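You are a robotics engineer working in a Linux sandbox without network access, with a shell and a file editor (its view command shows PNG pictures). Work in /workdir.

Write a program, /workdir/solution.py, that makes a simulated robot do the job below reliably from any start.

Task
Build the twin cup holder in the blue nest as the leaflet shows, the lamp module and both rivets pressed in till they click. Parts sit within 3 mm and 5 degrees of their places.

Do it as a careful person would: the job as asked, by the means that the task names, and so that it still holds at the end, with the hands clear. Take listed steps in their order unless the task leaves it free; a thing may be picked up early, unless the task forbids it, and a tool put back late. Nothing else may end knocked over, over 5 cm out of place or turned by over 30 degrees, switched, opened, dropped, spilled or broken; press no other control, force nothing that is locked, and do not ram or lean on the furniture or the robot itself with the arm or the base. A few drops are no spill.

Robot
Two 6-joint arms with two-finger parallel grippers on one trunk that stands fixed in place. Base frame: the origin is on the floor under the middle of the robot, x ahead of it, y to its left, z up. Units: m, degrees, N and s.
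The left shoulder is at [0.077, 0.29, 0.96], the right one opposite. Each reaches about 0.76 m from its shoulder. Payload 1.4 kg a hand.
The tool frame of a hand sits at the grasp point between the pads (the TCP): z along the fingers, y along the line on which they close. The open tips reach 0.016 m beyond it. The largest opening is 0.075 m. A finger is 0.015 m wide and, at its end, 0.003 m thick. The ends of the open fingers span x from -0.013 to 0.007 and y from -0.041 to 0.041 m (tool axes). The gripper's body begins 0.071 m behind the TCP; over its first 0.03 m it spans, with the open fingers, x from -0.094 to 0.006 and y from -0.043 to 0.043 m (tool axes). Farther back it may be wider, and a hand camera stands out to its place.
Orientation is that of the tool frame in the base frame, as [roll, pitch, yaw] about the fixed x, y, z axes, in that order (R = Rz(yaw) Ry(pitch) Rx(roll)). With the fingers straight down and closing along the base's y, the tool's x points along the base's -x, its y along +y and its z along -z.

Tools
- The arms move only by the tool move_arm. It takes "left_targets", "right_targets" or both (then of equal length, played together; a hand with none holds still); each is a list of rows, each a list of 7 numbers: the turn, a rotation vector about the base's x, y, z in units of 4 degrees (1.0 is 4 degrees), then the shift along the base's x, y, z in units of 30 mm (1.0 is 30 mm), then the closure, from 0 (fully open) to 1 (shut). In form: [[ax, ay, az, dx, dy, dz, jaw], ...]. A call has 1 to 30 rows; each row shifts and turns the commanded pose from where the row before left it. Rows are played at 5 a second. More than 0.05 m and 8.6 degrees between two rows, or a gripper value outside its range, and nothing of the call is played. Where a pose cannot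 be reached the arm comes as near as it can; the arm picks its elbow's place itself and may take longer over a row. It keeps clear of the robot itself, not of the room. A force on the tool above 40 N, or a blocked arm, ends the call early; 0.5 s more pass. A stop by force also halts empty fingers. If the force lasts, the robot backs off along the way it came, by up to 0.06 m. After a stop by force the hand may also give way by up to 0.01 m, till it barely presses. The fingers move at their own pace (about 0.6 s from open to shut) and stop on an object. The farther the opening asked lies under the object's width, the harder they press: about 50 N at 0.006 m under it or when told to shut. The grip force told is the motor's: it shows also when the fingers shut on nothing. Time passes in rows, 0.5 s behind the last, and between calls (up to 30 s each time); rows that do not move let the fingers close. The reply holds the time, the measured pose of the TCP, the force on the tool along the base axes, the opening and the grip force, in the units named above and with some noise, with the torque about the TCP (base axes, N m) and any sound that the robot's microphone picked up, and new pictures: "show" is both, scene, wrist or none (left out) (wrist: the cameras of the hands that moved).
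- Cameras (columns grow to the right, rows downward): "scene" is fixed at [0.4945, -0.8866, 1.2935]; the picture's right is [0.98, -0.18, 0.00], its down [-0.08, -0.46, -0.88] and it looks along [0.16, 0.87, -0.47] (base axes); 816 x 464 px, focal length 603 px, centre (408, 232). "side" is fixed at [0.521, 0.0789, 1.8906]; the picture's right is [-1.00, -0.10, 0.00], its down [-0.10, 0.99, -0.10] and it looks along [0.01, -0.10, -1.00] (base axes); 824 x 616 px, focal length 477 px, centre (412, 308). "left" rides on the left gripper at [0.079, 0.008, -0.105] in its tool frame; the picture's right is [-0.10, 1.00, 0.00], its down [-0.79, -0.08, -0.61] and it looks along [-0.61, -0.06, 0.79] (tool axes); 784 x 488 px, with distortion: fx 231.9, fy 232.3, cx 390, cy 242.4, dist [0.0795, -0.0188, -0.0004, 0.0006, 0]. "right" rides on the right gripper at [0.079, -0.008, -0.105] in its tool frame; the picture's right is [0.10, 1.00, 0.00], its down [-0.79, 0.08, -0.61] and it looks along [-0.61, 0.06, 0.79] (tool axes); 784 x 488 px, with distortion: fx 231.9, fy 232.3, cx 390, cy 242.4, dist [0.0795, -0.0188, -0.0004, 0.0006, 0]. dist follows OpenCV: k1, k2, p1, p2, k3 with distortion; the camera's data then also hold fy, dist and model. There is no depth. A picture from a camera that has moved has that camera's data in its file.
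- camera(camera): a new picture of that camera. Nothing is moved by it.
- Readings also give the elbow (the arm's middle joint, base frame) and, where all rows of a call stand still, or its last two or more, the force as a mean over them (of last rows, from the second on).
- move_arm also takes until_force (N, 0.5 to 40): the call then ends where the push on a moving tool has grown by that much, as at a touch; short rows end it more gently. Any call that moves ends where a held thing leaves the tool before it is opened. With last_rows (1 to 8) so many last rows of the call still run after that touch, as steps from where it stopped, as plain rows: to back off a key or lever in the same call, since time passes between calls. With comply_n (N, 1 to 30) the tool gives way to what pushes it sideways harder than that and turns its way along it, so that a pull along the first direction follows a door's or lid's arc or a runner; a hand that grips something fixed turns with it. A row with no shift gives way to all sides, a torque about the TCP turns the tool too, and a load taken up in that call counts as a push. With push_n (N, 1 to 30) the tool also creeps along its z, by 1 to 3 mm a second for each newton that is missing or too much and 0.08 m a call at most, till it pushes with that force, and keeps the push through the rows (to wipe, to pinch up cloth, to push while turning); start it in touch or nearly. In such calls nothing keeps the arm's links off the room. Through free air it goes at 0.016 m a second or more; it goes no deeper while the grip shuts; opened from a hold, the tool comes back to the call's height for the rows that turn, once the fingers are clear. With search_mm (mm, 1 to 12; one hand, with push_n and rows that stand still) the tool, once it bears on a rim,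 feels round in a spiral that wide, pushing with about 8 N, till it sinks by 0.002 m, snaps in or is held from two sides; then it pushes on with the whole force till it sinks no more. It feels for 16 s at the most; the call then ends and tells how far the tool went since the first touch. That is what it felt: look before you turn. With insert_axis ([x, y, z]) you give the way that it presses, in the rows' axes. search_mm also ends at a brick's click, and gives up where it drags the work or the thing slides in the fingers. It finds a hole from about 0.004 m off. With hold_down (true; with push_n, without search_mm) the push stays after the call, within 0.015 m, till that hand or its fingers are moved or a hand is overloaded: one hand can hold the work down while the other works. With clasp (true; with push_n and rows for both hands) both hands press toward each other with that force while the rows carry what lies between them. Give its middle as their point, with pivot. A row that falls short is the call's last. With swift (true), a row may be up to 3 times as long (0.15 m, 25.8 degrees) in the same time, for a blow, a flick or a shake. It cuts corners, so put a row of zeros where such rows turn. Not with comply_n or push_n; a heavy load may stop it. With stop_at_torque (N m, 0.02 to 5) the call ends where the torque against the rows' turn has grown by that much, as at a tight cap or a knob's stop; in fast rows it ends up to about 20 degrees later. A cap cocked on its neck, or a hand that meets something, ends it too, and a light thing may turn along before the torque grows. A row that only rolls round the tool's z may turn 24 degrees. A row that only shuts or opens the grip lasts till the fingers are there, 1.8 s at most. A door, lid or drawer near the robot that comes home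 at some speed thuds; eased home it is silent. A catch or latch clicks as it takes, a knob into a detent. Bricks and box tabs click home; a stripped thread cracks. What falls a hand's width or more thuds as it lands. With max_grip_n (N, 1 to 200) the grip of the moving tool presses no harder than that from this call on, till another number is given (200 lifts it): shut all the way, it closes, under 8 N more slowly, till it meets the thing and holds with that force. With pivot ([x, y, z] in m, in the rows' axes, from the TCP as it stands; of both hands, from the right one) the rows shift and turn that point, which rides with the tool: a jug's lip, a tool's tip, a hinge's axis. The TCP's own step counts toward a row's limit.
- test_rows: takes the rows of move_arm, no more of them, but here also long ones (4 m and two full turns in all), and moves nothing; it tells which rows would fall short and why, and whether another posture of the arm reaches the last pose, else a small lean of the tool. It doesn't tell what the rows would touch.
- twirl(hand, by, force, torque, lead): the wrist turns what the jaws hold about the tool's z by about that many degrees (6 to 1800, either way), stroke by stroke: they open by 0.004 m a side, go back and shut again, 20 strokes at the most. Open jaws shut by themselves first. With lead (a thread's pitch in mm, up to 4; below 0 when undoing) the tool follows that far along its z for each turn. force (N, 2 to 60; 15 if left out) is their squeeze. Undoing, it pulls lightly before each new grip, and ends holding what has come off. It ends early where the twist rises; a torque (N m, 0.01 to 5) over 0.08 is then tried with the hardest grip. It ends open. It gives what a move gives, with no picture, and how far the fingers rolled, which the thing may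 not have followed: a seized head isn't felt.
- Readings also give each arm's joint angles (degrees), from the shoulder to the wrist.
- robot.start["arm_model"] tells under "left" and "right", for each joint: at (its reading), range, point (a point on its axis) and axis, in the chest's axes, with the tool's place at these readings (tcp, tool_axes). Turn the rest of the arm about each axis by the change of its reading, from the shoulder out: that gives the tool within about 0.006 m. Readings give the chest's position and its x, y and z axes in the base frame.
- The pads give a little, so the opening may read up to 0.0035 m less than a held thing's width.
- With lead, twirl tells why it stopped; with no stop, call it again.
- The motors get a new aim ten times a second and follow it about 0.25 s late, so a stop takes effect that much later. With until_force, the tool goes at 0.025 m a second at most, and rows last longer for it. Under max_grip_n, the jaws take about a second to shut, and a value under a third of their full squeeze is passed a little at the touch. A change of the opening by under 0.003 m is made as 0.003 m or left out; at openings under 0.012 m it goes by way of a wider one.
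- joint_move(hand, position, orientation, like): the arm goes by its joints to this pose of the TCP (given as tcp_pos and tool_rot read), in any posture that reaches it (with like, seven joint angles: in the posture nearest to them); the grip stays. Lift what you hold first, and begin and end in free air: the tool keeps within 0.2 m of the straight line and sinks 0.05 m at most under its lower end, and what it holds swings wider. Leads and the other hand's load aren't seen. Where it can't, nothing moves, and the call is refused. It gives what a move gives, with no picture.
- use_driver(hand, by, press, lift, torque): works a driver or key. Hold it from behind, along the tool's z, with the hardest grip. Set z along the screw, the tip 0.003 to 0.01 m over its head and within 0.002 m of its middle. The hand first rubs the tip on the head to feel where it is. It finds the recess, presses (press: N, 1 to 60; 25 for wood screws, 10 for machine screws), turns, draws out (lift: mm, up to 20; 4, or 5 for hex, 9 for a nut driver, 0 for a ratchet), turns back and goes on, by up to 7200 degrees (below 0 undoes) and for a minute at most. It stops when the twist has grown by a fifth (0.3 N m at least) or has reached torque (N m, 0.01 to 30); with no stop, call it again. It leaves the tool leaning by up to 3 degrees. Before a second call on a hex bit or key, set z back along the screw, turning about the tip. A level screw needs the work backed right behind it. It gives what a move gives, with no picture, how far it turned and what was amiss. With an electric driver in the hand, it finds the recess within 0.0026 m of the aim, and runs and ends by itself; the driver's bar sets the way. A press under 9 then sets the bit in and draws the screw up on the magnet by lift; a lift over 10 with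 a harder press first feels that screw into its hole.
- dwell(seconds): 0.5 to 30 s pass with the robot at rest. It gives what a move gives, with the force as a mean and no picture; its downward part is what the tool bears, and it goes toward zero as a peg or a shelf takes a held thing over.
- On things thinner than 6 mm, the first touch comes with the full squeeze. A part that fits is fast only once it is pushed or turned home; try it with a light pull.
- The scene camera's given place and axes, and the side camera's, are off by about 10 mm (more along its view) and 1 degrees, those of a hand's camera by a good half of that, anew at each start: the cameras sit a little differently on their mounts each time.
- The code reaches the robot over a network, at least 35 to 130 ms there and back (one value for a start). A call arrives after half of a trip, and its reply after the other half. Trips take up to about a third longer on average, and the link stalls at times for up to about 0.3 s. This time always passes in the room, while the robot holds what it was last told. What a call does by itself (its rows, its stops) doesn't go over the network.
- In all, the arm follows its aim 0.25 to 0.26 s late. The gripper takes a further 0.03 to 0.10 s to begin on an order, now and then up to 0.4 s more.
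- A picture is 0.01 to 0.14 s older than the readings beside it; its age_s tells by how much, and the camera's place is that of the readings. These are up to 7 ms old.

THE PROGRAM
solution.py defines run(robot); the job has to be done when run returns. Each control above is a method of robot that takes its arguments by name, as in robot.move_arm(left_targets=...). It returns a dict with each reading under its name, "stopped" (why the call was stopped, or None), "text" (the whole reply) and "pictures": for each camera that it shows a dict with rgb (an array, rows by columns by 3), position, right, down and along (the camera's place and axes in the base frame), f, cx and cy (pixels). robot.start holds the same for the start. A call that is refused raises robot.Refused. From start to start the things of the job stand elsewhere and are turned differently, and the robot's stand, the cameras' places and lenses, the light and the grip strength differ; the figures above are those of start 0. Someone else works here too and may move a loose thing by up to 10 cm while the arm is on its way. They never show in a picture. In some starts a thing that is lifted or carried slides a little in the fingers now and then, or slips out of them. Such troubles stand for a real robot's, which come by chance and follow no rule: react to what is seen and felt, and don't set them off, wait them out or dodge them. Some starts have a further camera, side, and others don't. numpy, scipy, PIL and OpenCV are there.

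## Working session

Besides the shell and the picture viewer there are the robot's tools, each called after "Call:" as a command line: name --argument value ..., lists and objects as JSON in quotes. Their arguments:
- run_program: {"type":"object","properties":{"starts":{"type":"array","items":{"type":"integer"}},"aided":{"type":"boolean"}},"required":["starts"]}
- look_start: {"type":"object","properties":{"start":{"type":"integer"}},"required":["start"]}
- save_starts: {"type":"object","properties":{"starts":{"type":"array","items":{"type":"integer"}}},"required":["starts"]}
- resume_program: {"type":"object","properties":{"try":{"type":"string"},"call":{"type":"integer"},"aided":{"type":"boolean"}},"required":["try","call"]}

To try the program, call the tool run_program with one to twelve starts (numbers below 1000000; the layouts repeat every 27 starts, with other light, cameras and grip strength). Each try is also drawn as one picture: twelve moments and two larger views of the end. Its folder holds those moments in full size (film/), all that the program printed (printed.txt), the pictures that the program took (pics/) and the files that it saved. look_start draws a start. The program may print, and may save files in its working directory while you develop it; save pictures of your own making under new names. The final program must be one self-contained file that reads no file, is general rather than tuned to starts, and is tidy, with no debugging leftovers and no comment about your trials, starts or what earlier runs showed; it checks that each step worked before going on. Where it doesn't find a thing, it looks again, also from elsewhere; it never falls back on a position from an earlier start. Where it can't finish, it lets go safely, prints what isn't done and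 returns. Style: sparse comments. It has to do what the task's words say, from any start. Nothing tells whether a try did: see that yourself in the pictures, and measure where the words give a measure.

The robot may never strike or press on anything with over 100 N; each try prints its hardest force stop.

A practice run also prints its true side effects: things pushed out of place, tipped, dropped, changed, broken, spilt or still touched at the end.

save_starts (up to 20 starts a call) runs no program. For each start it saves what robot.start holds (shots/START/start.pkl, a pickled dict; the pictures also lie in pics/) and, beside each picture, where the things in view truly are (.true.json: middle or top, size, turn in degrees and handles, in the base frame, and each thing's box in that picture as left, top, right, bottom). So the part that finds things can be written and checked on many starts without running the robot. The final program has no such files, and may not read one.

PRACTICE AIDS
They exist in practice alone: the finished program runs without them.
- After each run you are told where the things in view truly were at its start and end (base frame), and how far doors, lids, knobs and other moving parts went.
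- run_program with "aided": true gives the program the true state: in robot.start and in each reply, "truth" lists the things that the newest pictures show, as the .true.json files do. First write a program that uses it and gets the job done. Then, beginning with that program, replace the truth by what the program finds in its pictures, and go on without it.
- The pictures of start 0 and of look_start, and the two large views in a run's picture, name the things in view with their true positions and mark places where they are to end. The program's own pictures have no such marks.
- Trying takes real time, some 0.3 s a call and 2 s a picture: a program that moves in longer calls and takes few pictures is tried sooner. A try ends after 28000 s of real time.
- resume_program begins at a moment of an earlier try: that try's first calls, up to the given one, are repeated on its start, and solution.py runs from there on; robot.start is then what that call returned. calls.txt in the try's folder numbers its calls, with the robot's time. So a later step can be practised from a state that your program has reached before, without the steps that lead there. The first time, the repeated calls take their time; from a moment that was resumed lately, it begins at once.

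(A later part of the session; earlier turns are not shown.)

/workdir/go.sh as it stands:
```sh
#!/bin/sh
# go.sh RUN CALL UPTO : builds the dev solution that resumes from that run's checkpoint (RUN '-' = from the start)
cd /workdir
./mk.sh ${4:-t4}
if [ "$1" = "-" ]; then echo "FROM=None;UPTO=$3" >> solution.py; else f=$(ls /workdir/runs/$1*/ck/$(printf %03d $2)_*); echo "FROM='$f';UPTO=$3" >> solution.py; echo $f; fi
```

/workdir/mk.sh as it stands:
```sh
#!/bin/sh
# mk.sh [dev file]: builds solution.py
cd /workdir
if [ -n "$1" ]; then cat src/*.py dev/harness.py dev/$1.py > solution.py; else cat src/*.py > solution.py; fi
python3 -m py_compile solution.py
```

```bash
cd /workdir && cat src/f_plan.py src/g_job.py
```

```text
class Kind:
    """How a sort of part is held and how it goes in; lengths in millimetres."""

    def __init__(self, grips, play, entry, caught, turns=1):
        self.grips, self.play, self.entry, self.caught = grips, play, entry, caught
        self.turns = [place(yaw=360 * k / turns) for k in range(turns)]


# A grip is x, y, the height of the lowest fingertip corner, the azimuth and the width, in the part's frame.
# Then come the extra opening, the heights over the seat at which a part enters and is surely in, and its symmetry.
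KINDS = {
    "nest": Kind([(-5, y, RECESS_Z + 1, a, 25.5) for y in (0, -112, 112) for a in (0, -6, 6, -12, 12)], 24, 9, 0),
    "housing": Kind([(0, 0, 38, 0, 37)], 16, NEST_TOP - RECESS_Z, 5, 2),
    "mat": Kind([(22.5, 0, 9, 0, 14)], 15, RIM_Z - FLOOR_Z, 4),
    "finger": Kind([(0, 0, 36, 0, 20), (0, 0, 36, 180, 20), (0, 0, 36, 90, 10), (0, 0, 36, -90, 10)], 14,
                   RIM_Z - POCKET_Z, 6),
    "lamp": Kind([(0, 0, 1.5, 0, 17.6), (0, 0, 1.5, 90, 27.7)], 12, 12, 9.7, 2),
    "ring": Kind([(0, 40.8, 1, 0, 3.7), (0, -40.8, 1, 0, 3.7)], 14, 10, 4, 24),
    "plate": Kind([(0, 0, -1.5, 0, 33)], 18, 5, 4.2, 2),
    "rivet": Kind([(0, 0, 2, 0, 16)], 12, 18, 10, 24),
}
SNAPPING = ("lamp", "rivet")
TILTS = np.arange(10, 52.1, 3)
TIP = np.array([6.4, 0, 16]) * MM


def grip_pose(grip, tilt):
    x, y, low, azimuth, _ = grip
    rise = (TIP - PAD) / MM @ [np.sin(tilt * DEG), 0, np.cos(tilt * DEG)]
    return tool_pose((x, y, low + rise), azimuth, tilt)


class Relief:
    """Height map of the table and all on it, to keep the hand clear."""
    CORNER, SIZE = np.array([150, -700]), (1400, 750)

    def __init__(self, bodies):
        faces = np.vstack([apply(b.T, b.mesh.V)[b.mesh.F[b.mesh.N @ b.T[2, :3] > 0.1]] for b in bodies]) / MM
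        height = np.full(self.SIZE, TABLE_Z / MM, np.float32)
        for face in faces[np.argsort(faces[:, :, 2].max(1))]:
            cv2.fillConvexPoly(height, np.round(face[:, :2] - self.CORNER).astype(np.int32), face[:, 2].max())
        self.maps = {m: cv2.dilate(height, np.ones((2 * m - 1, 2 * m - 1))) for m in (1, 3, 6)}
        rings = jaw_mesh(1).V[4:-4].reshape(-1, 4, 3)
        self.jaw = np.vstack([rings[:-1] * t + rings[1:] * (1 - t) for t in (0, 0.25, 0.5, 0.75)]).reshape(-1, 3)
        body = [(x, y * s, z) for x in (-94, -45, 6) for y, z in ((0, -71), (43, -71), (66, -101)) for s in (-1, 1)]
        body += [(79 + 18 * np.cos(a), y, -105 + 18 * np.sin(a)) for a in np.arange(8) * np.pi / 4
                 for y in range(-28, 29, 8)]
        self.body = np.array(body) * MM

    def depth(self, tools, points, margin):
        X = (points @ tools[:, :3, :3].transpose(0, 2, 1) + tools[:, None, :3, 3]) / MM
        cell = np.clip(np.round(X[..., :2] - self.CORNER).astype(int), 0, np.array(self.SIZE[::-1]) - 1)
        return (self.maps[margin][cell[..., 1], cell[..., 0]] - X[..., 2]).max(1)

    def crowding(self, tools, gap):
        """A cost for each tool pose: none in the clear, over 50 where the hand would touch something."""
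        jaws = np.vstack([(self.jaw + [0, gap / 2 * MM, 0]) * [1, s, 1] for s in (-1, 1)])
        return (50 * (self.depth(tools, jaws, 1) > 0.3) + 2 * (self.depth(tools, jaws, 3) > 0.3)
                + 50 * (self.depth(tools, self.body, 3) > -2) + 3 * (self.depth(tools, self.body, 6) > -7))


def awkwardness(hand, tools, rise, relief, gap):
    """Cost of working at each tool pose, and up to `rise` above it."""
    room = np.minimum(hand.room(tools), hand.room(raised(tools, rise)))
    return np.maximum(0, 16 - room) ** 2 / 30 + 50 * (room < 1) + relief.crowding(tools, gap)


def choose_grip(hand, part, seat, relief):
    """The cheapest way for a hand to take a part to its seat: cost, grip, tilt, and the turns at both ends."""
    kind, options = KINDS[part.name], []
    for grip in kind.grips:
        cost, turns = TILTS / 8 + abs((grip[3] + 45) % 90 - 45) / 6 + 6 * (abs(grip[1]) > 100), []
        for T, rise, gap in ((part.T, 50, grip[4] + kind.play), (seat, kind.entry + 30, grip[4] + 6)):
            tools = np.array([T @ turn @ grip_pose(grip, tilt) for tilt in TILTS for turn in kind.turns])
            costs = awkwardness(hand, tools, rise, relief, gap).reshape(len(TILTS), -1)
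            cost = cost + costs.min(1)
            turns.append(costs.argmin(1))
        k = cost.argmin()
        options.append((cost[k], grip, TILTS[k], kind.turns[turns[0][k]], kind.turns[turns[1][k]]))
    return min(options, key=lambda option: option[0])


def seats(side):
    """Where the parts of one side belong, in the housing's frame."""
    well = place(y=side * WELL_Y)
    return {"mat": [raised(well, FLOOR_Z)], "ring": [raised(well, RIM_Z)],
            "finger": [well @ place(yaw=side * angle) @ place(POCKET_R, 0, POCKET_Z) for angle in POCKET_ANGLES],
            "lamp": [place(z=RIM_Z)], "plate": [place(z=POST_Z)],
            "rivet": [place(side * BOSS_X, 0, POST_Z + PLATE_THICK)]}


def level(T, height):
    return place(*T[:2, 3] / MM, height / MM, yaw_of(T))


def towards(T, goal, shift, turn):
    """The pose that lies at most so many millimetres and degrees from T on the way to the goal."""
    way, angle = (goal[:3, 3] - T[:3, 3]) / MM, yaw_of(inv(T) @ goal)
    way *= min(1, shift / max(norm(way), 1e-6))
    return place(*way) @ T @ place(yaw=np.clip(angle, -turn, turn))


def astray(part, T):
    """How far (mm) the part's corners lie sideways from where they would be at the pose T."""
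    return norm((apply(part.T, part.mesh.V) - apply(T, part.mesh.V))[:, :2]).max() / MM


def height_over(part, T):
    return (inv(T) @ part.T)[2, 3] / MM


def nearest_turn(part, T):
    """The pose T, turned by the part's symmetry to match the part best."""
    return min((T @ turn for turn in KINDS[part.name].turns), key=lambda to: abs(yaw_of(inv(to) @ part.T)))


def sits_at(part, T):
    off = inv(nearest_turn(part, T)) @ part.T
    turned = abs(yaw_of(off)) > 4 and len(KINDS[part.name].turns) <= 2
    return norm(off[:2, 3]) < 2.7 * MM and off[2, 3] < 2.5 * MM and lean_of(off) < 4 and not turned


class Handling(Cell):
    """Finding, taking and letting go."""

    def relief(self):
        return Relief([b for b in self.belief.bodies if not any(hand.tool in b.lineage() for hand in self.hands)])

    def park(self, hand):
        goal = tool_pose((330, hand.side * 380, 980), 0, 10)
        if norm((goal - hand.tool.T)[:3, 3]) > 40 * MM:
            hand.travel(goal)

    def make_way(self, hand):
        for other in self.hands:
            if other is not hand:
                self.park(other)
        self.anchor(hand)

    def withdraw(self, hand):
        """Takes the hand straight up from whatever it was doing."""
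        if hand.held is None and hand.closure > 0.99:
            hand.open_to(hand.gap + 8)
            hand.pause(2)
        hand.rise(max(15, (CLEAR_Z + hand.hang() - hand.tool.T[2, 3]) / MM))
        self.play(touching=True)

    def overlook(self, hand, thing, k):
        """A picture of the place where the thing was, from the k-th viewpoint."""
        x, y, _ = thing.T[:3, 3] / MM
        back, aside, up = ((30, 0, 930), (80, 70, 950), (90, -60, 990), (0, 40, 990))[k]
        point = np.array([np.clip(x - back, 290, 470), hand.side * max(hand.side * y + aside, 20), up])
        views = [tool_pose(point - [shy, 0, 0], np.arctan2(y - point[1], 250) / DEG, tilt)
                 for shy in (0, 30, 60) for tilt in (12, 22, 32)]
        self.make_way(hand)
        if hand.held is None:
            hand.open_to(75)
        hand.travel(views[np.minimum(hand.room(views), 15).argmax()])
        hand.pause(2)
        return self.picture(hand)

    def seek_nest(self, hand):
        for k in range(4):
            view = self.overlook(hand, self.nest, k)
            self.fit_scene(hand, view, [body for tray in self.trays.values() for body in self.around(tray)])
            if self.find_nest(view):
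                say('nest at', tw(self.nest.T))
                return
        raise GiveUp("the nest was not found again")

    def seek(self, hand, part):
        """Looks for a part round its last known place."""
        others = [b for b in self.belief.bodies if b is not part and b.name not in ("jaw", "palm")]
        for k in range(4):
            view, last = self.overlook(hand, part, k), part.local
            part.local = place(z=-500)
            self.fit_scene(hand, view, others)
            part.local = last
            state = self.belief.state()
            self.belief.reset(part, spread((40, 40, 0.5), (1, 1, 20)))
            sweep = grid(x=(112, 3.5), y=(112, 3.5), yaw=(20, 5) if len(KINDS[part.name].turns) <= 2 else (0, 1)), 3, 4
            outline = self.belief.best_fit(view, [part], part, spread(0, 0), [sweep], 0.65)
            say('seek', part.name, outline.agreement(part), tw(inv(last) @ part.local))
            if outline.agreement(part)[1] > 0.5 and all(norm((part.T - b.T)[:3, 3]) > 12 * MM for b in self.parts(part.name)
                                                         if b is not part):
                return
            self.belief.restore(state)
        raise GiveUp(f"a {part.name} was not found again")

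    def hover(self, hand, thing, hold, height):
        """Brings the tool that far over its pose `hold` on the thing, watching the thing."""
        hand.travel(raised(thing.T @ hold, height + 50))
        hand.settle(raised(thing.T @ hold, height + 26))
        for k in range(5):
            count, share = self.look(hand, thing).agreement(thing)
            if share < 0.35 and count > 10:
                raise Lost(thing)
            miss = norm((hand.tool.T - raised(thing.T @ hold, height))[:3, 3]) / MM
            say('fetch miss', miss, hand.lead)
            if miss < 2 or k == 4:
                break
            hand.settle(raised(thing.T @ hold, height))

    def fetch(self, hand, part, grip, tilt):
        """Lowers the open fingers round a part and grips it."""
        hold = grip_pose(grip, tilt)
        self.make_way(hand)
        hand.open_to(grip[4] + KINDS[part.name].play)
        self.hover(hand, part, hold, part.mesh.V[:, 2].max() / MM - grip[2] + 4)
        hand.plunge(part.T @ hold)
        self.play(touching=True)
        say('at part', tw(inv(part.T @ hold) @ hand.tool.T))
        if (hand.tool.T - part.T @ hold)[2, 3] > 4.5 * MM:
            raise Blocked()
        hand.open_to(0)
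        hand.pause(2)
        self.play(touching=True)
        say('gap', hand.gap)
        if abs(hand.gap + 0.7 - grip[4]) > min(3, grip[4] / 2):
            raise Lost(part)
        hand.grip.local, hand.idle_lead, hand.picked_at = pose(PAD), hand.lead, (part.parent, part.local)
        ideal = inv(hold @ pose(PAD))
        off = twist(part.pose_in(hand.grip) @ inv(ideal)) * [1, 0, 1, 0, 1, 0]
        part.parent, part.local, hand.held, hand.held_share = hand.grip, pose(off[:3], off[3:]) @ ideal, part, 0.65
        self.belief.reset(part, spread(0, 0))
        self.belief.reset(hand.grip, spread((1, 0.5, 1), (0.7, 2, 0.7)))
        if part.name == "mat":
            part.mesh = mat_mesh((hand.gap + 0.5) / 15)

    def let_go(self, hand, parent, play=7):
        part, hand.held, hand.lead = hand.held, None, hand.idle_lead
        hand.bear(hand.q, np.zeros(3))
        hand.pause()
        hand.open_to(hand.gap + play + 1 + 2 * (part.name in ("mat", "plate")))
        hand.pause(2)
        part.hang_on(parent)
        self.belief.reset(part, spread(1.5, 2))
        if part.name == "mat":
            part.mesh = mat_mesh()
        self.play(touching=True)
        hand.rise(45)


class Job(Handling):
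    def __init__(self, robot):
        super().__init__(robot)
        self.housing, self.home, self.fitted = self.parts("housing")[0], None, []

    def slide_nest(self, hand, goal, force, lift):
        """Slides the nest, which goes with the hand, along the table."""
        hold = hand.tool.pose_in(self.nest)
        heading = unit((goal - self.nest.T)[:3, 3])
        for _ in range(20):
            here = level(hand.tool.T @ inv(hold), TABLE_Z)
            way = (goal - here)[:3, 3]
            say('slide', tw(here), force, hand.last - hand.q, tw(inv(here @ hold) @ hand.tool.T), hand.force)
            if way @ heading < 8 * MM:
                break
            target = towards(here, goal, 35, abs(yaw_of(inv(here) @ goal)) * 45 * MM / norm(way))
            hand.bear(hand.solve([target @ hold], hand.q)[0][0], force * (unit(way) + [0, 0, lift]), 5)
            if self.play(touching=True)["stopped"]:
                break
            force = np.clip(force + 0.1 * (target @ hold - hand.tool.T)[:3, 3] @ unit(way) / MM, 5, 20)

    def draw_nest(self):
        """Draws the nest to the table's front, where the hands can work on it from above."""
        corners = [apply(self.trays[h].T, np.array([TRAY_FRONT, -h.side * TRAY_SIDE, 0]) * MM) for h in self.hands]
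        x, y, _ = np.mean(corners, 0) / MM
        goal = place(max(440, x + 25), y, TABLE_Z / MM)
        for _ in range(6):
            off = inv(goal) @ self.nest.T
            if self.home is not None and off[0, 3] < 20 * MM and abs(off[1, 3]) < 30 * MM and abs(yaw_of(off)) < 8:
                break
            relief = self.relief()
            options = [(*choose_grip(hand, self.nest, goal, relief)[:3], hand) for hand in self.hands]
            cost, grip, tilt, hand = min(options, key=lambda option: option[0])
            say('nest', hand.name, cost, grip, tilt, tw(goal))
            if cost > 50:
                break
            try:
                self.fetch(hand, self.nest, grip, tilt)
                if self.home is None:
                    self.home = level(self.nest.T, TABLE_Z)
                # As it slides, the nest turns square to the jaws.
                self.nest.local = self.nest.local @ place(yaw=grip[3])
                self.slide_nest(hand, goal, 11, 0.55)
                self.let_go(hand, None, 18)
            except (Lost, Blocked):
                self.withdraw(hand)
            self.seek_nest(hand)
        if self.nest.T[0, 3] > goal[0, 3] + 60 * MM:
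            raise GiveUp("the nest could not be brought within reach")

    def return_nest(self):
        """Pushes the nest back to where it stood, with the open fingertips on its front face."""
        hold = grip_pose((-NEST_X - 3, 0, 5.5, 0, 0), 44)
        for _ in range(4):
            if self.home is None or (self.home - self.nest.T)[0, 3] < 25 * MM:
                break
            hand = max(self.hands, key=lambda hand: hand.room([self.nest.T @ hold, self.home @ hold]).min())
            try:
                self.make_way(hand)
                hand.open_to(75)
                self.hover(hand, self.nest, place(-14) @ hold, 8)
                hand.plunge(self.nest.T @ place(-14) @ hold)
                hand.slide(self.nest.T @ hold, 5)
                self.play(touching=True)
                touch = hand.tool.pose_in(self.nest)
                self.slide_nest(hand, self.home @ place(-8), 8, -0.45)
                self.nest.local = level(hand.tool.T @ inv(touch), TABLE_Z)
                hand.bear(hand.solve([self.nest.T @ place(-25, 0, 8) @ hold], hand.q)[0][0], np.zeros(3), 4)
                hand.slide(self.nest.T @ place(-45, 0, 100) @ hold)
                self.play(touching=True)
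            except (Lost, Blocked):
                self.withdraw(hand)
            self.seek_nest(hand)

    def shake(self, hand, goal):
        """Bears lightly down on the held part while circling, so that it finds its way in."""
        q = hand.solve([goal], hand.q)[0][0]
        hand.bear(q, np.array([0, 0, -4]))
        for angle in np.arange(12) * 60 * DEG:
            hand.bear(q, np.array([1.2 * np.cos(angle), 1.2 * np.sin(angle), -4]), 1)
        hand.bear(q, np.array([0, 0, -3]), 1)
        self.play(touching=True)

    def lower(self, hand, parent, seat, nudge):
        """Lines the held part up over its seat and puts it in; tells whether it went in."""
        part, kind = hand.held, KINDS[hand.held.name]

        def over(height):
            return raised(parent.T @ seat @ nudge, height) @ hand.tool.pose_in(part)

        hand.settle(over(kind.entry + 26))
        self.look(hand, parent)
        for k in range(7):
            hand.settle(over(kind.entry + 5))
            self.look(hand, parent)
            say('place miss', astray(part, parent.T @ seat @ nudge).round(2), tw(inv(parent.T @ seat) @ part.T), hand.lead, 'grip', tw(inv(pose(PAD)) @ hand.grip.local))
            if astray(part, parent.T @ seat @ nudge) < 0.9 + 0.15 * k:
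                break
        hand.plunge(over(-1))
        self.play(touching=True)
        say('plunged', tw(inv(parent.T @ seat) @ part.T))
        if height_over(part, parent.T @ seat) > 1.5 and part.name not in ("ring", "plate"):
            self.shake(hand, over(height_over(part, parent.T @ seat) - 2))
            say('shaken', tw(inv(parent.T @ seat) @ part.T))
        self.look(hand, parent)
        say('seen', tw(inv(parent.T @ seat) @ part.T))
        return height_over(part, parent.T @ seat) < kind.caught

    def press(self, hand, goal, clicks):
        """Presses straight down, harder and harder, till there has been a further click."""
        q = hand.solve([goal], hand.q)[0][0]
        for force in (7, 13, 18, 22, 26, 30, 34):
            if self.clicks > clicks:
                break
            hand.bear(q, np.array([0, 0, -force]))
            stopped = self.play(touching=True)["stopped"]
            say('press', force, hand.force, hand.last - hand.q, tw(inv(goal) @ hand.tool.T))
            if stopped:
                break
        hand.bear(hand.q, np.array([0, 0, -1]))
        self.play(touching=True)

    def tamp(self, hand, part, seat, clicks):
        """Presses a part that stands in its hole home with the shut fingertips."""
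        top = part.mesh.V[:, 2].max() / MM
        holds = [inv(part.T) @ pose(part.T[:3, 3]) @ grip_pose((5, 0, top, 0, 0), tilt) for tilt in TILTS]
        hold = holds[np.minimum(hand.room([part.T @ hold for hold in holds]), 10).argmax()]
        hand.open_to(0)
        self.hover(hand, part, hold, 4)
        hand.plunge(part.T @ hold)
        self.press(hand, nearest_turn(part, seat) @ hold, clicks)
        hand.rise(45)

    def deliver(self, hand, parent, seat):
        """Takes the held part to its seat and leaves it there."""
        part, clicks = hand.held, self.clicks
        hand.rise(30)
        hand.travel(raised(parent.T @ seat, KINDS[part.name].entry + 50) @ hand.tool.pose_in(part))
        for x, y in ((0, 0), (0, 0), (-1.3, 0), (1.3, 0), (0, 1.3), (0, -1.3), (0, 0)):
            if self.lower(hand, parent, seat, place(x, y)):
                break
            hand.rise(25)
        else:
            raise GiveUp(f"a {part.name} would not go in")
        if part.name in SNAPPING:
            self.press(hand, parent.T @ seat @ hand.tool.pose_in(part), clicks)
            self.look(hand, parent)
        self.let_go(hand, parent)

    def choose(self, owner, parts, seat):
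        """The hand and part that suit a seat best, with the grip, the tilt and the turns at both ends."""
        relief, options = self.relief(), []
        for hand in sorted(self.hands, key=lambda hand: hand is not owner):
            for part in parts:
                if not options or min(option[0] for option in options) > 8:
                    options.append((*choose_grip(hand, part, seat, relief), hand, part))
        cost, *choice = min(options, key=lambda option: option[0])
        say('INSTALL', parts[0].name, choice[4].name, cost, choice[0], choice[1], yaw_of(choice[2]), yaw_of(choice[3]))
        if cost > 50:
            raise GiveUp(f"a {parts[0].name} lies where it cannot be taken")
        return choice

    def install(self, owner, name, parent, seat):
        """Fits one part, trying again till it is seen in its seat."""
        parts = [part for part in dict.fromkeys(self.kits[owner] + self.parts(name))
                 if part.name == name and part not in self.fitted]
        hand, clicks = owner, self.clicks
        for _ in range(8):
            try:
                if hand.held is None:
                    grip, tilt, turn, twirl, hand, part = self.choose(hand, parts, parent.T @ seat)
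                    part.local, seat, parts = part.local @ turn, seat @ twirl, [part]
                    self.fetch(hand, part, grip, tilt)
                self.deliver(hand, parent, seat)
                count, share = self.look(hand, parent).agreement(part)
                say('RESULT', name, tw(inv(seat) @ part.local), count, share)
                if share < 0.35 and count > 15:
                    raise Lost(part)
                for _ in range(2):
                    if name in SNAPPING and self.clicks == clicks and astray(part, parent.T @ seat) < 4:
                        self.tamp(hand, part, parent.T @ seat, clicks)
                if self.clicks > clicks if name in SNAPPING else sits_at(part, parent.T @ seat):
                    self.fitted.append(part)
                    return
            except Blocked:
                say('BLOCKED')
                for each in self.hands:
                    self.withdraw(each)
                self.anchor(hand)
            except Lost as lost:
                say('LOST', lost.args[0].name)
                self.withdraw(hand)
                if lost.args[0] is parent:
                    self.seek_nest(hand)
                else:
                    self.seek(hand, part)
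        raise GiveUp(f"a {name} could not be fitted")

    def steps(self):
        """The leaflet's order of work."""
        left, right = self.hands
        steps = [(left, "housing", self.nest, place(z=RECESS_Z))]
        for name in ("mat", "finger", "lamp", "ring", "plate", "rivet"):
            for hand in [right] if name in ("lamp", "plate") else self.hands:
                steps += [(hand, name, self.housing, seat) for seat in seats(hand.side)[name]]
        return steps
```

```bash
cd /workdir && cat dev/harness.py dev/t4.py; cat tools/lg.sh; ls runs | tail -20
```

```text
# ---- development harness
import json, os, pickle, time, io
np.set_printoptions(precision=2, suppress=True, linewidth=170)
DEV = dict(n=0, calls=0, t=0.0, robot=None, log=open('log.txt', 'w') if __name__ != 'offline' else None, save=True)
MESH = dict(tray=tray_mesh, nest=nest_mesh, housing=housing_mesh, mat=mat_mesh, finger=finger_mesh, lamp=lamp_mesh,
            ring=ring_mesh, plate=plate_mesh, rivet=rivet_mesh, palm=palm_mesh)
def say(*a):
    s = f"[{DEV['calls']} {DEV['t']:.0f}s] " + ' '.join(str(x) for x in a)
    if DEV['log']: DEV['log'].write(s + '\n'); DEV['log'].flush()
    else: print(s)
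def tw(T): return twist(T) * np.r_[[1000] * 3, [1 / DEG] * 3]
class Pk(pickle.Pickler):
    def persistent_id(s, o):
        if isinstance(o, type) and globals().get(o.__name__) is o and o.__module__ == __name__: return ('c', o.__name__)
        if isinstance(o, Mesh): return ('m', None)
        if o is DEV['robot'] and o is not None: return ('r', None)
class Upk(pickle.Unpickler):
    def persistent_load(s, p): return globals()[p[1]] if p[0] == 'c' else DEV['robot'] if p[0] == 'r' else 'mesh'
def dump(o, f):
    with open(f, 'wb') as h: Pk(h).dump(o)
def remesh(belief):
    made, k = {}, 0
    for b in belief.bodies:
        if b.name == 'jaw': b.mesh = jaw_mesh(1 - 2 * (k % 2)); k += 1
        else: b.mesh = made.setdefault(b.name, None) or made.__setitem__(b.name, MESH[b.name]()) or made[b.name]
def undump(f): return Upk(open(f, 'rb')).load()
class Proxy:
    def __init__(s, r): s.r, s.start, s.Refused = r, r.start, r.Refused
    def __getattr__(s, name):
        def f(**k):
            o = getattr(s.r, name)(**k); DEV['calls'] += 1; DEV['t'] = o.get('time', DEV['t'])
            if 'truth' in o:
                DEV['truth'] = o['truth']
                if o['truth']: open('truth.txt', 'a').write(json.dumps([DEV['calls'], o['truth']]) + '\n')
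            if o.get('stopped'): say('STOPPED', o['stopped'])
            extra = [l for l in o.get('text', '').split('\n') if not l.startswith(('left_', 'right_', 'time', 'chest', 'left joints', 'right joints', 'stops so far')) and name != 'camera']
            if extra: say('TEXT', extra)
            DEV['last'] = o
            return o
        return f
def overlay(view, o, k=2):
    im = (255 * (view.rgb[:340, :, ::-1] / 255.) ** .6).astype(np.uint8)
    im = cv2.resize(im, None, fx=k, fy=k, interpolation=cv2.INTER_CUBIC)
    ok = (o.quality > 0.2) & (np.abs(o.residual()) < 1)
    for (u, v), q in zip(o.pixels(), ok):
        cv2.circle(im, (int((u + .5) * k * 16 - 8), int((v + .5) * k * 16 - 8)), 11, (0, 255, 0) if q else (0, 0, 255), -1, cv2.LINE_AA, 4)
    return im
_fuse = Belief.fuse
def fuse(s, view, wanted, *a, **k):
    t = time.process_time(); DEV['n'] += 1; n = DEV['n']
    before = {b: b.pose_in(view.node) for b in wanted}
    if DEV['save']:
        os.makedirs('fit', exist_ok=True)
        image, rgb = view.image, view.rgb; view.image = view.rgb = None; view.call = DEV['calls']
        dump((s, view, wanted, a, k), f'fit/{n:03d}.pkl'); view.image, view.rgb = image, rgb
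    o = _fuse(s, view, wanted, *a, **k)
    say('fit', n, '%.1fs' % (time.process_time() - t), ' '.join('%s:%d/%.2f/%.1f' % (b.name, *o.agreement(b), norm(tw(inv(before[b]) @ b.pose_in(view.node))[:3])) for b in wanted if o.agreement(b)[0] > 3))
    if DEV['save']: cv2.imwrite(f'fit/{n:03d}.jpg', overlay(view, o), [1, 88])
    return o
Belief.fuse = fuse
def truth(name): return [(t['centre'], t['yaw'] + 90, t['tilt']) for t in DEV.get('truth', []) if name in t['name']]
def checkpoint(job, tag):
    os.makedirs('ck', exist_ok=True); dump(job, f"ck/{DEV['calls']:03d}_{tag}.pkl"); say('CHECKPOINT', tag)
def resume(path):
    job = undump(path); remesh(job.belief); DEV['calls'] = int(os.path.basename(path).split('_')[0]); return job
def begin(robot):
    DEV['robot'] = Proxy(robot); DEV['truth'] = robot.start.get('truth', []); return DEV['robot']
def run(robot):
    r=begin(robot)
    if FROM: 
        c = resume(FROM)
        for hand in c.hands: hand.read(robot.start)
    else:
        c=Job(r);c.survey();checkpoint(c,'survey')
    try:
        if c.home is None:
            c.draw_nest();checkpoint(c,'drawn')
        for k,s in list(enumerate(c.steps()))[len(c.fitted):UPTO]:
            c.install(*s);checkpoint(c,f'{k}{s[1]}')
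        if UPTO>15:
            c.return_nest()
            for h in c.hands: c.park(h)
            c.play()
    except (GiveUp,Lost,Blocked) as e:
        say('GIVEUP',repr(e));print('GIVEUP',repr(e), len(c.fitted));checkpoint(c,'lost')
#!/bin/sh
# lg.sh RUN [fit]: log without long lines
if [ -n "$2" ]; then cat /workdir/runs/$1/log.txt | cut -c1-${3:-200}; else grep -v "] fit\|CHECKPOINT\|anchor" /workdir/runs/$1/log.txt | tr -s ' ' | cut -c1-200; fi
009_start26
010_start2
011_start2
012_start2
013_start2
014_start2
015_start2
016_start2
017_start2
018_start2
019_start2
020_start2
021_start11
021_start3
021_start4
021_start5
021_start6
021_start7
021_start8
021_start9
```

```bash
cd /workdir && ./go.sh - 0 16 && tail -2 solution.py
```

```text
        say('GIVEUP',repr(e));print('GIVEUP',repr(e), len(c.fitted));checkpoint(c,'lost')
FROM=None;UPTO=16
```

Call:
run_program --starts '[3,4,7,8,11,12,13,14]' --aided true

```text
start 3: the program ran to its end; ended at 296 s after 124 calls; force stops 0; side effects: none; picture: runs/022_start3/film.png
truly, at the start (base frame, m): assembly nest middle [0.639, 0.032, 0.749], turned -89.0 degrees; holder housing middle [0.69, 0.351, 0.798], turned -86.0 degrees; trim plate middle [0.676, -0.249, 0.773], turned -92.0 degrees; well mat middle [0.55, 0.429, 0.774], turned -86.0 degrees; light ring middle [0.557, 0.319, 0.773], turned -86.0 degrees; centring finger middle [0.458, 0.426, 0.774], turned -86.0 degrees; centring finger middle [0.462, 0.371, 0.774], turned -86.0 degrees; centring finger middle [0.465, 0.317, 0.774], turned -86.0 degrees; well mat middle [0.545, -0.159, 0.774], turned -92.0 degrees; light ring middle [0.542, -0.27, 0.773], turned -92.0 degrees; centring finger middle [0.453, -0.153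, 0.774], turned -92.0 degrees; centring finger middle [0.451, -0.208, 0.774], turned -92.0 degrees; centring finger middle [0.45, -0.263, 0.774], turned -92.0 degrees; push rivet middle [0.563, 0.233, 0.758], turned -86.0 degrees; push rivet middle [0.539, -0.355, 0.758], turned -92.0 degrees; lamp module middle [0.454, -0.328, 0.761], turned -92.0 degrees
truly, at the end (base frame, m): assembly nest middle [0.464, 0.048, 0.749], turned -90.0 degrees; holder housing middle [0.464, 0.047, 0.784], turned -90.0 degrees; trim plate middle [0.676, -0.249, 0.773], turned -92.0 degrees; well mat middle [0.466, 0.103, 0.764], turned -90.0 degrees; light ring middle [0.557, 0.319, 0.773], turned -86.0 degrees; centring finger middle [0.474, 0.092, 0.779], turned -98.0 degrees; centring finger middle [0.428, 0.082, 0.794], turned 120.0 degrees; centring finger middle [0.465, 0.146, 0.794], turned 0.0 degrees; well mat middle [0.463, -0.009, 0.764], turned -91.0 degrees; light ring middle [0.542, -0.27, 0.773], turned -92.0 degrees; centring finger middle [0.453, -0.153, 0.774], turned -92.0 degrees; centring finger middle [0.451, -0.208, 0.774], turned -92.0 degrees; centring finger middle [0.45, -0.263, 0.774], turned -92.0 degrees; push rivet middle [0.563, 0.233, 0.758], turned -86.0 degrees; push rivet middle [0.539, -0.355, 0.758], turned -92.0 degrees; lamp module middle [0.454, -0.328, 0.761], turned -92.0 degrees
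GIVEUP GiveUp('a finger lies where it cannot be taken') 5

start 4: the program ran to its end; ended at 366 s after 151 calls; force stops 0; side effects: ch housing on the floor; ch mat0 on the floor; ch finger01 on the floor; ch finger00 is still touched; ch mat1 is still touched; picture: runs/022_start4/film.png
truly, at the start (base frame, m): assembly nest middle [0.616, 0.005, 0.749], turned -98.0 degrees; holder housing middle [0.64, 0.299, 0.798], turned -88.0 degrees; trim plate middle [0.636, -0.322, 0.773], turned -94.0 degrees; well mat middle [0.503, 0.381, 0.774], turned -88.0 degrees; light ring middle [0.507, 0.27, 0.773], turned -88.0 degrees; centring finger middle [0.411, 0.38, 0.774], turned -88.0 degrees; centring finger middle [0.413, 0.325, 0.774], turned -88.0 degrees; centring finger middle [0.415, 0.27, 0.774], turned -88.0 degrees; well mat middle [0.508, -0.226, 0.774], turned -94.0 degrees; light ring middle [0.5, -0.337, 0.773], turned -94.0 degrees; centring finger middle [0.416, -0.217, 0.774], turned -94.0 degrees; centring finger middle [0.412, -0.272, 0.774], turned -94.0 degrees; centring finger middle [0.409, -0.327, 0.774], turned -94.0 degrees; push rivet middle [0.511, 0.184, 0.758], turned -88.0 degrees; push rivet middle [0.495, -0.423, 0.758], turned -94.0 degrees; lamp module middle [0.411, -0.392, 0.761], turned -94.0 degrees
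truly, at the end (base frame, m): assembly nest middle [0.451, -0.016, 0.749], turned -90.0 degrees; holder housing middle [0.157, 0.146, 0.128], turned -164.0 degrees; trim plate middle [0.636, -0.322, 0.773], turned -94.0 degrees; well mat middle [0.211, 0.118, 0.054], turned -103.0 degrees; light ring middle [0.507, 0.27, 0.773], turned -88.0 degrees; centring finger middle [0.444, 0.021, 0.961], turned -99.0 degrees; centring finger middle [0.316, -0.064, 0.01], turned -71.0 degrees; centring finger middle [0.226, 0.151, 0.056], turned -169.0 degrees; well mat middle [0.125, 0.084, 0.149], turned 170.0 degrees; light ring middle [0.5, -0.337, 0.773], turned -94.0 degrees; centring finger middle [0.416, -0.217, 0.774], turned -94.0 degrees; centring finger middle [0.412, -0.272, 0.774], turned -94.0 degrees; centring finger middle [0.409, -0.327, 0.774], turned -94.0 degrees; push rivet middle [0.511, 0.184, 0.758], turned -88.0 degrees; push rivet middle [0.495, -0.423, 0.758], turned -94.0 degrees; lamp module middle [0.411, -0.392, 0.761], turned -94.0 degrees
GIVEUP GiveUp('the nest was not found again') 5

start 7: the program ran to its end; ended at 665 s after 269 calls; force stops 4, the hardest at 41 N; side effects: none; picture: runs/022_start7/film.png
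truly, at the start (base frame, m): assembly nest middle [0.666, -0.004, 0.749], turned -85.0 degrees; holder housing middle [0.678, 0.294, 0.798], turned -92.0 degrees; trim plate middle [0.676, -0.323, 0.773], turned -96.0 degrees; well mat middle [0.547, 0.385, 0.774], turned -92.0 degrees; light ring middle [0.543, 0.274, 0.773], turned -92.0 degrees; centring finger middle [0.455, 0.392, 0.774], turned -92.0 degrees; centring finger middle [0.453, 0.337, 0.774], turned -92.0 degrees; centring finger middle [0.451, 0.282, 0.774], turned -92.0 degrees; well mat middle [0.551, -0.223, 0.774], turned -96.0 degrees; light ring middle [0.54, -0.334, 0.773], turned -96.0 degrees; centring finger middle [0.46, -0.211, 0.774], turned -96.0 degrees; centring finger middle [0.454, -0.266, 0.774], turned -96.0 degrees; centring finger middle [0.449, -0.321, 0.774], turned -96.0 degrees; push rivet middle [0.54, 0.188, 0.758], turned -92.0 degrees; push rivet middle [0.532, -0.419, 0.758], turned -96.0 degrees; lamp module middle [0.449, -0.386, 0.761], turned -96.0 degrees
truly, at the end (base frame, m): assembly nest middle [0.479, 0.0, 0.749], turned -84.0 degrees; holder housing middle [0.479, 0.0, 0.784], turned -84.0 degrees; trim plate middle [0.48, 0.0, 0.82], turned -84.0 degrees; well mat middle [0.472, 0.056, 0.764], turned -84.0 degrees; light ring middle [0.473, 0.054, 0.81], turned -68.0 degrees; centring finger middle [0.511, 0.038, 0.794], turned -114.0 degrees; centring finger middle [0.439, 0.03, 0.794], turned 126.0 degrees; centring finger middle [0.469, 0.097, 0.794], turned 6.0 degrees; well mat middle [0.484, -0.056, 0.764], turned -84.0 degrees; light ring middle [0.485, -0.054, 0.81], turned -68.0 degrees; centring finger middle [0.519, -0.031, 0.794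], turned -54.0 degrees; centring finger middle [0.446, -0.038, 0.794], turned 66.0 degrees; centring finger middle [0.489, -0.097, 0.794], turned -174.0 degrees; push rivet middle [0.517, 0.004, 0.821], turned -129.0 degrees; push rivet middle [0.442, -0.004, 0.821], turned -84.0 degrees; lamp module middle [0.479, 0.0, 0.805], turned -83.0 degrees

start 8: the program ran to its end; ended at 450 s after 173 calls; force stops 0; side effects: ch finger11 is still touched; picture: runs/022_start8/film.png
truly, at the start (base frame, m): assembly nest middle [0.64, 0.09, 0.749], turned -90.0 degrees; holder housing middle [0.681, 0.369, 0.798], turned -88.0 degrees; trim plate middle [0.681, -0.203, 0.773], turned -84.0 degrees; well mat middle [0.545, 0.452, 0.774], turned -88.0 degrees; light ring middle [0.548, 0.341, 0.773], turned -88.0 degrees; centring finger middle [0.452, 0.451, 0.774], turned -88.0 degrees; centring finger middle [0.454, 0.396, 0.774], turned -88.0 degrees; centring finger middle [0.456, 0.342, 0.774], turned -88.0 degrees; well mat middle [0.539, -0.131, 0.774], turned -84.0 degrees; light ring middle [0.55, -0.241, 0.773], turned -84.0 degrees; centring finger middle [0.447, -0.137, 0.774], turned -84.0 degrees; centring finger middle [0.453, -0.192, 0.774], turned -84.0 degrees; centring finger middle [0.458, -0.247, 0.774], turned -84.0 degrees; push rivet middle [0.551, 0.255, 0.758], turned -88.0 degrees; push rivet middle [0.559, -0.327, 0.758], turned -84.0 degrees; lamp module middle [0.471, -0.311, 0.761], turned -84.0 degrees
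truly, at the end (base frame, m): assembly nest middle [0.449, 0.074, 0.749], turned -90.0 degrees; holder housing middle [0.448, 0.074, 0.784], turned -90.0 degrees; trim plate middle [0.681, -0.203, 0.773], turned -84.0 degrees; well mat middle [0.446, 0.13, 0.764], turned -90.0 degrees; light ring middle [0.548, 0.341, 0.773], turned -88.0 degrees; centring finger middle [0.484, 0.109, 0.794], turned -120.0 degrees; centring finger middle [0.411, 0.109, 0.794], turned 120.0 degrees; centring finger middle [0.448, 0.172, 0.794], turned 0.0 degrees; well mat middle [0.447, 0.018, 0.764], turned -90.0 degrees; light ring middle [0.55, -0.241, 0.773], turned -84.0 degrees; centring finger middle [0.447, -0.137, 0.774], turned -84.0 degrees; centring finger middle [0.411, 0.039, 0.815], turned 60.0 degrees; centring finger middle [0.449, -0.024, 0.794], turned -180.0 degrees; push rivet middle [0.551, 0.255, 0.758], turned -88.0 degrees; push rivet middle [0.559, -0.327, 0.758], turned -84.0 degrees; lamp module middle [0.471, -0.311, 0.761], turned -84.0 degrees
GIVEUP GiveUp('a finger would not go in') 7

start 11: the program ran to its end; ended at 443 s after 165 calls; force stops 0; side effects: ch finger00 is still touched; picture: runs/022_start11/film.png
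truly, at the start (base frame, m): assembly nest middle [0.534, -0.016, 0.749], turned -99.0 degrees; holder housing middle [0.576, 0.273, 0.798], turned -98.0 degrees; trim plate middle [0.597, -0.303, 0.773], turned -89.0 degrees; well mat middle [0.456, 0.379, 0.774], turned -98.0 degrees; light ring middle [0.44, 0.269, 0.773], turned -98.0 degrees; centring finger middle [0.365, 0.395, 0.774], turned -98.0 degrees; centring finger middle [0.358, 0.341, 0.774], turned -98.0 degrees; centring finger middle [0.35, 0.286, 0.774], turned -98.0 degrees; well mat middle [0.461, -0.219, 0.774], turned -89.0 degrees; light ring middle [0.463, -0.33, 0.773], turned -89.0 degrees; centring finger middle [0.369, -0.218, 0.774], turned -89.0 degrees; centring finger middle [0.37, -0.273, 0.774], turned -89.0 degrees; centring finger middle [0.371, -0.328, 0.774], turned -89.0 degrees; push rivet middle [0.428, 0.184, 0.758], turned -98.0 degrees; push rivet middle [0.465, -0.416, 0.758], turned -89.0 degrees; lamp module middle [0.379, -0.393, 0.761], turned -89.0 degrees
truly, at the end (base frame, m): assembly nest middle [0.43, 0.011, 0.749], turned -90.0 degrees; holder housing middle [0.43, 0.011, 0.784], turned -90.0 degrees; trim plate middle [0.597, -0.303, 0.773], turned -89.0 degrees; well mat middle [0.432, 0.067, 0.764], turned -89.0 degrees; light ring middle [0.44, 0.269, 0.773], turned -98.0 degrees; centring finger middle [0.395, 0.028, 0.893], turned -93.0 degrees; centring finger middle [0.394, 0.045, 0.794], turned 120.0 degrees; centring finger middle [0.43, 0.109, 0.794], turned 0.0 degrees; well mat middle [0.433, -0.045, 0.764], turned -90.0 degrees; light ring middle [0.463, -0.33, 0.773], turned -89.0 degrees; centring finger middle [0.369, -0.218,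 0.774], turned -89.0 degrees; centring finger middle [0.37, -0.273, 0.774], turned -89.0 degrees; centring finger middle [0.371, -0.328, 0.774], turned -89.0 degrees; push rivet middle [0.428, 0.184, 0.758], turned -98.0 degrees; push rivet middle [0.465, -0.416, 0.758], turned -89.0 degrees; lamp module middle [0.379, -0.393, 0.761], turned -89.0 degrees
GIVEUP GiveUp('a finger could not be fitted') 5

start 12: the program ran to its end; ended at 290 s after 121 calls; force stops 0; side effects: none; picture: runs/022_start12/film.png
truly, at the start (base frame, m): assembly nest middle [0.692, 0.096, 0.749], turned -82.0 degrees; holder housing middle [0.685, 0.409, 0.798], turned -86.0 degrees; trim plate middle [0.69, -0.215, 0.773], turned -95.0 degrees; well mat middle [0.545, 0.485, 0.774], turned -86.0 degrees; light ring middle [0.553, 0.375, 0.773], turned -86.0 degrees; centring finger middle [0.453, 0.481, 0.774], turned -86.0 degrees; centring finger middle [0.457, 0.427, 0.774], turned -86.0 degrees; centring finger middle [0.461, 0.372, 0.774], turned -86.0 degrees; well mat middle [0.565, -0.116, 0.774], turned -95.0 degrees; light ring middle [0.555, -0.227, 0.773], turned -95.0 degrees; centring finger middle [0.473, -0.105, 0.774], turned -95.0 degrees; centring finger middle [0.468, -0.16, 0.774], turned -95.0 degrees; centring finger middle [0.463, -0.215, 0.774], turned -95.0 degrees; push rivet middle [0.56, 0.289, 0.758], turned -86.0 degrees; push rivet middle [0.547, -0.313, 0.758], turned -95.0 degrees; lamp module middle [0.464, -0.28, 0.761], turned -95.0 degrees
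truly, at the end (base frame, m): assembly nest middle [0.475, 0.099, 0.749], turned -89.0 degrees; holder housing middle [0.475, 0.099, 0.784], turned -89.0 degrees; trim plate middle [0.69, -0.215, 0.773], turned -95.0 degrees; well mat middle [0.472, 0.154, 0.764], turned -89.0 degrees; light ring middle [0.553, 0.375, 0.773], turned -86.0 degrees; centring finger middle [0.511, 0.134, 0.794], turned -119.0 degrees; centring finger middle [0.437, 0.133, 0.794], turned 121.0 degrees; centring finger middle [0.473, 0.197, 0.794], turned 1.0 degrees; well mat middle [0.474, 0.042, 0.764], turned -90.0 degrees; light ring middle [0.555, -0.227, 0.773], turned -95.0 degrees; centring finger middle [0.473, -0.105, 0.774], turned -95.0 degrees; centring finger middle [0.468, -0.16, 0.774], turned -95.0 degrees; centring finger middle [0.463, -0.215, 0.774], turned -95.0 degrees; push rivet middle [0.56, 0.289, 0.758], turned -86.0 degrees; push rivet middle [0.547, -0.313, 0.758], turned -95.0 degrees; lamp module middle [0.464, -0.28, 0.761], turned -95.0 degrees
GIVEUP GiveUp('a finger was not found again') 5

start 13: the program ran to its end; ended at 450 s after 177 calls; force stops 0; side effects: ch finger10 is still touched; ch finger12 does not stay where it was left; ch housing does not stay where it was left; ch mat0 does not stay where it was left; ch finger01 does not stay where it was left; ch finger02 does not stay where it was left; picture: runs/022_start13/film.png
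truly, at the start (base frame, m): assembly nest middle [0.668, -0.013, 0.749], turned -91.0 degrees; holder housing middle [0.686, 0.298, 0.798], turned -82.0 degrees; trim plate middle [0.667, -0.295, 0.773], turned -92.0 degrees; well mat middle [0.541, 0.365, 0.774], turned -82.0 degrees; light ring middle [0.556, 0.255, 0.773], turned -82.0 degrees; centring finger middle [0.449, 0.355, 0.774], turned -82.0 degrees; centring finger middle [0.457, 0.3, 0.774], turned -82.0 degrees; centring finger middle [0.464, 0.246, 0.774], turned -82.0 degrees; well mat middle [0.536, -0.204, 0.774], turned -92.0 degrees; light ring middle [0.532, -0.315, 0.773], turned -92.0 degrees; centring finger middle [0.444, -0.198, 0.774], turned -92.0 degrees; centring finger middle [0.442, -0.253, 0.774], turned -92.0 degrees; centring finger middle [0.44, -0.308, 0.774], turned -92.0 degrees; push rivet middle [0.568, 0.17, 0.758], turned -82.0 degrees; push rivet middle [0.53, -0.401, 0.758], turned -92.0 degrees; lamp module middle [0.445, -0.373, 0.761], turned -92.0 degrees
truly, at the end (base frame, m): assembly nest middle [0.463, -0.02, 0.749], turned -91.0 degrees; holder housing middle [0.431, -0.022, 0.915], turned -112.0 degrees; trim plate middle [0.667, -0.295, 0.773], turned -92.0 degrees; well mat middle [0.455, 0.028, 0.892], turned -112.0 degrees; light ring middle [0.556, 0.255, 0.773], turned -82.0 degrees; centring finger middle [0.476, -0.001, 0.93], turned -142.0 degrees; centring finger middle [0.409, 0.025, 0.914], turned 97.0 degrees; centring finger middle [0.467, 0.071, 0.919], turned -22.0 degrees; well mat middle [0.412, -0.076, 0.897], turned -114.0 degrees; light ring middle [0.532, -0.315, 0.773], turned -92.0 degrees; centring finger middle [0.447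, -0.065, 0.951], turned -82.0 degrees; centring finger middle [0.383, -0.039, 0.918], turned 39.0 degrees; centring finger middle [0.392, -0.111, 0.929], turned 158.0 degrees; push rivet middle [0.568, 0.17, 0.758], turned -82.0 degrees; push rivet middle [0.53, -0.401, 0.758], turned -92.0 degrees; lamp module middle [0.445, -0.373, 0.761], turned -92.0 degrees
GIVEUP GiveUp('the nest was not found again') 8

start 14: the program ran to its end; ended at 366 s after 144 calls; force stops 0; side effects: none; picture: runs/022_start14/film.png
truly, at the start (base frame, m): assembly nest middle [0.603, -0.021, 0.749], turned -93.0 degrees; holder housing middle [0.629, 0.279, 0.798], turned -98.0 degrees; trim plate middle [0.613, -0.31, 0.773], turned -89.0 degrees; well mat middle [0.508, 0.383, 0.774], turned -98.0 degrees; light ring middle [0.493, 0.273, 0.773], turned -98.0 degrees; centring finger middle [0.417, 0.399, 0.774], turned -98.0 degrees; centring finger middle [0.41, 0.344, 0.774], turned -98.0 degrees; centring finger middle [0.402, 0.29, 0.774], turned -98.0 degrees; well mat middle [0.478, -0.224, 0.774], turned -89.0 degrees; light ring middle [0.479, -0.335, 0.773], turned -89.0 degrees; centring finger middle [0.386, -0.222, 0.774], turned -89.0 degrees; centring finger middle [0.386, -0.277, 0.774], turned -89.0 degrees; centring finger middle [0.387, -0.332, 0.774], turned -89.0 degrees; push rivet middle [0.482, 0.188, 0.758], turned -98.0 degrees; push rivet middle [0.48, -0.421, 0.758], turned -89.0 degrees; lamp module middle [0.393, -0.397, 0.761], turned -89.0 degrees
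truly, at the end (base frame, m): assembly nest middle [0.466, 0.004, 0.749], turned -91.0 degrees; holder housing middle [0.466, 0.004, 0.784], turned -91.0 degrees; trim plate middle [0.613, -0.31, 0.773], turned -89.0 degrees; well mat middle [0.465, 0.06, 0.764], turned -92.0 degrees; light ring middle [0.493, 0.273, 0.773], turned -98.0 degrees; centring finger middle [0.503, 0.039, 0.794], turned -121.0 degrees; centring finger middle [0.43, 0.04, 0.794], turned 119.0 degrees; centring finger middle [0.468, 0.103, 0.794], turned -1.0 degrees; well mat middle [0.463, -0.051, 0.764], turned -92.0 degrees; light ring middle [0.479, -0.335, 0.773], turned -89.0 degrees; centring finger middle [0.386, -0.222, 0.774], turned -89.0 degrees; centring finger middle [0.386, -0.277, 0.774], turned -89.0 degrees; centring finger middle [0.387, -0.332, 0.774], turned -89.0 degrees; push rivet middle [0.482, 0.188, 0.758], turned -98.0 degrees; push rivet middle [0.48, -0.421, 0.758], turned -89.0 degrees; lamp module middle [0.393, -0.397, 0.761], turned -89.0 degrees
GIVEUP GiveUp('a finger could not be fitted') 5
```

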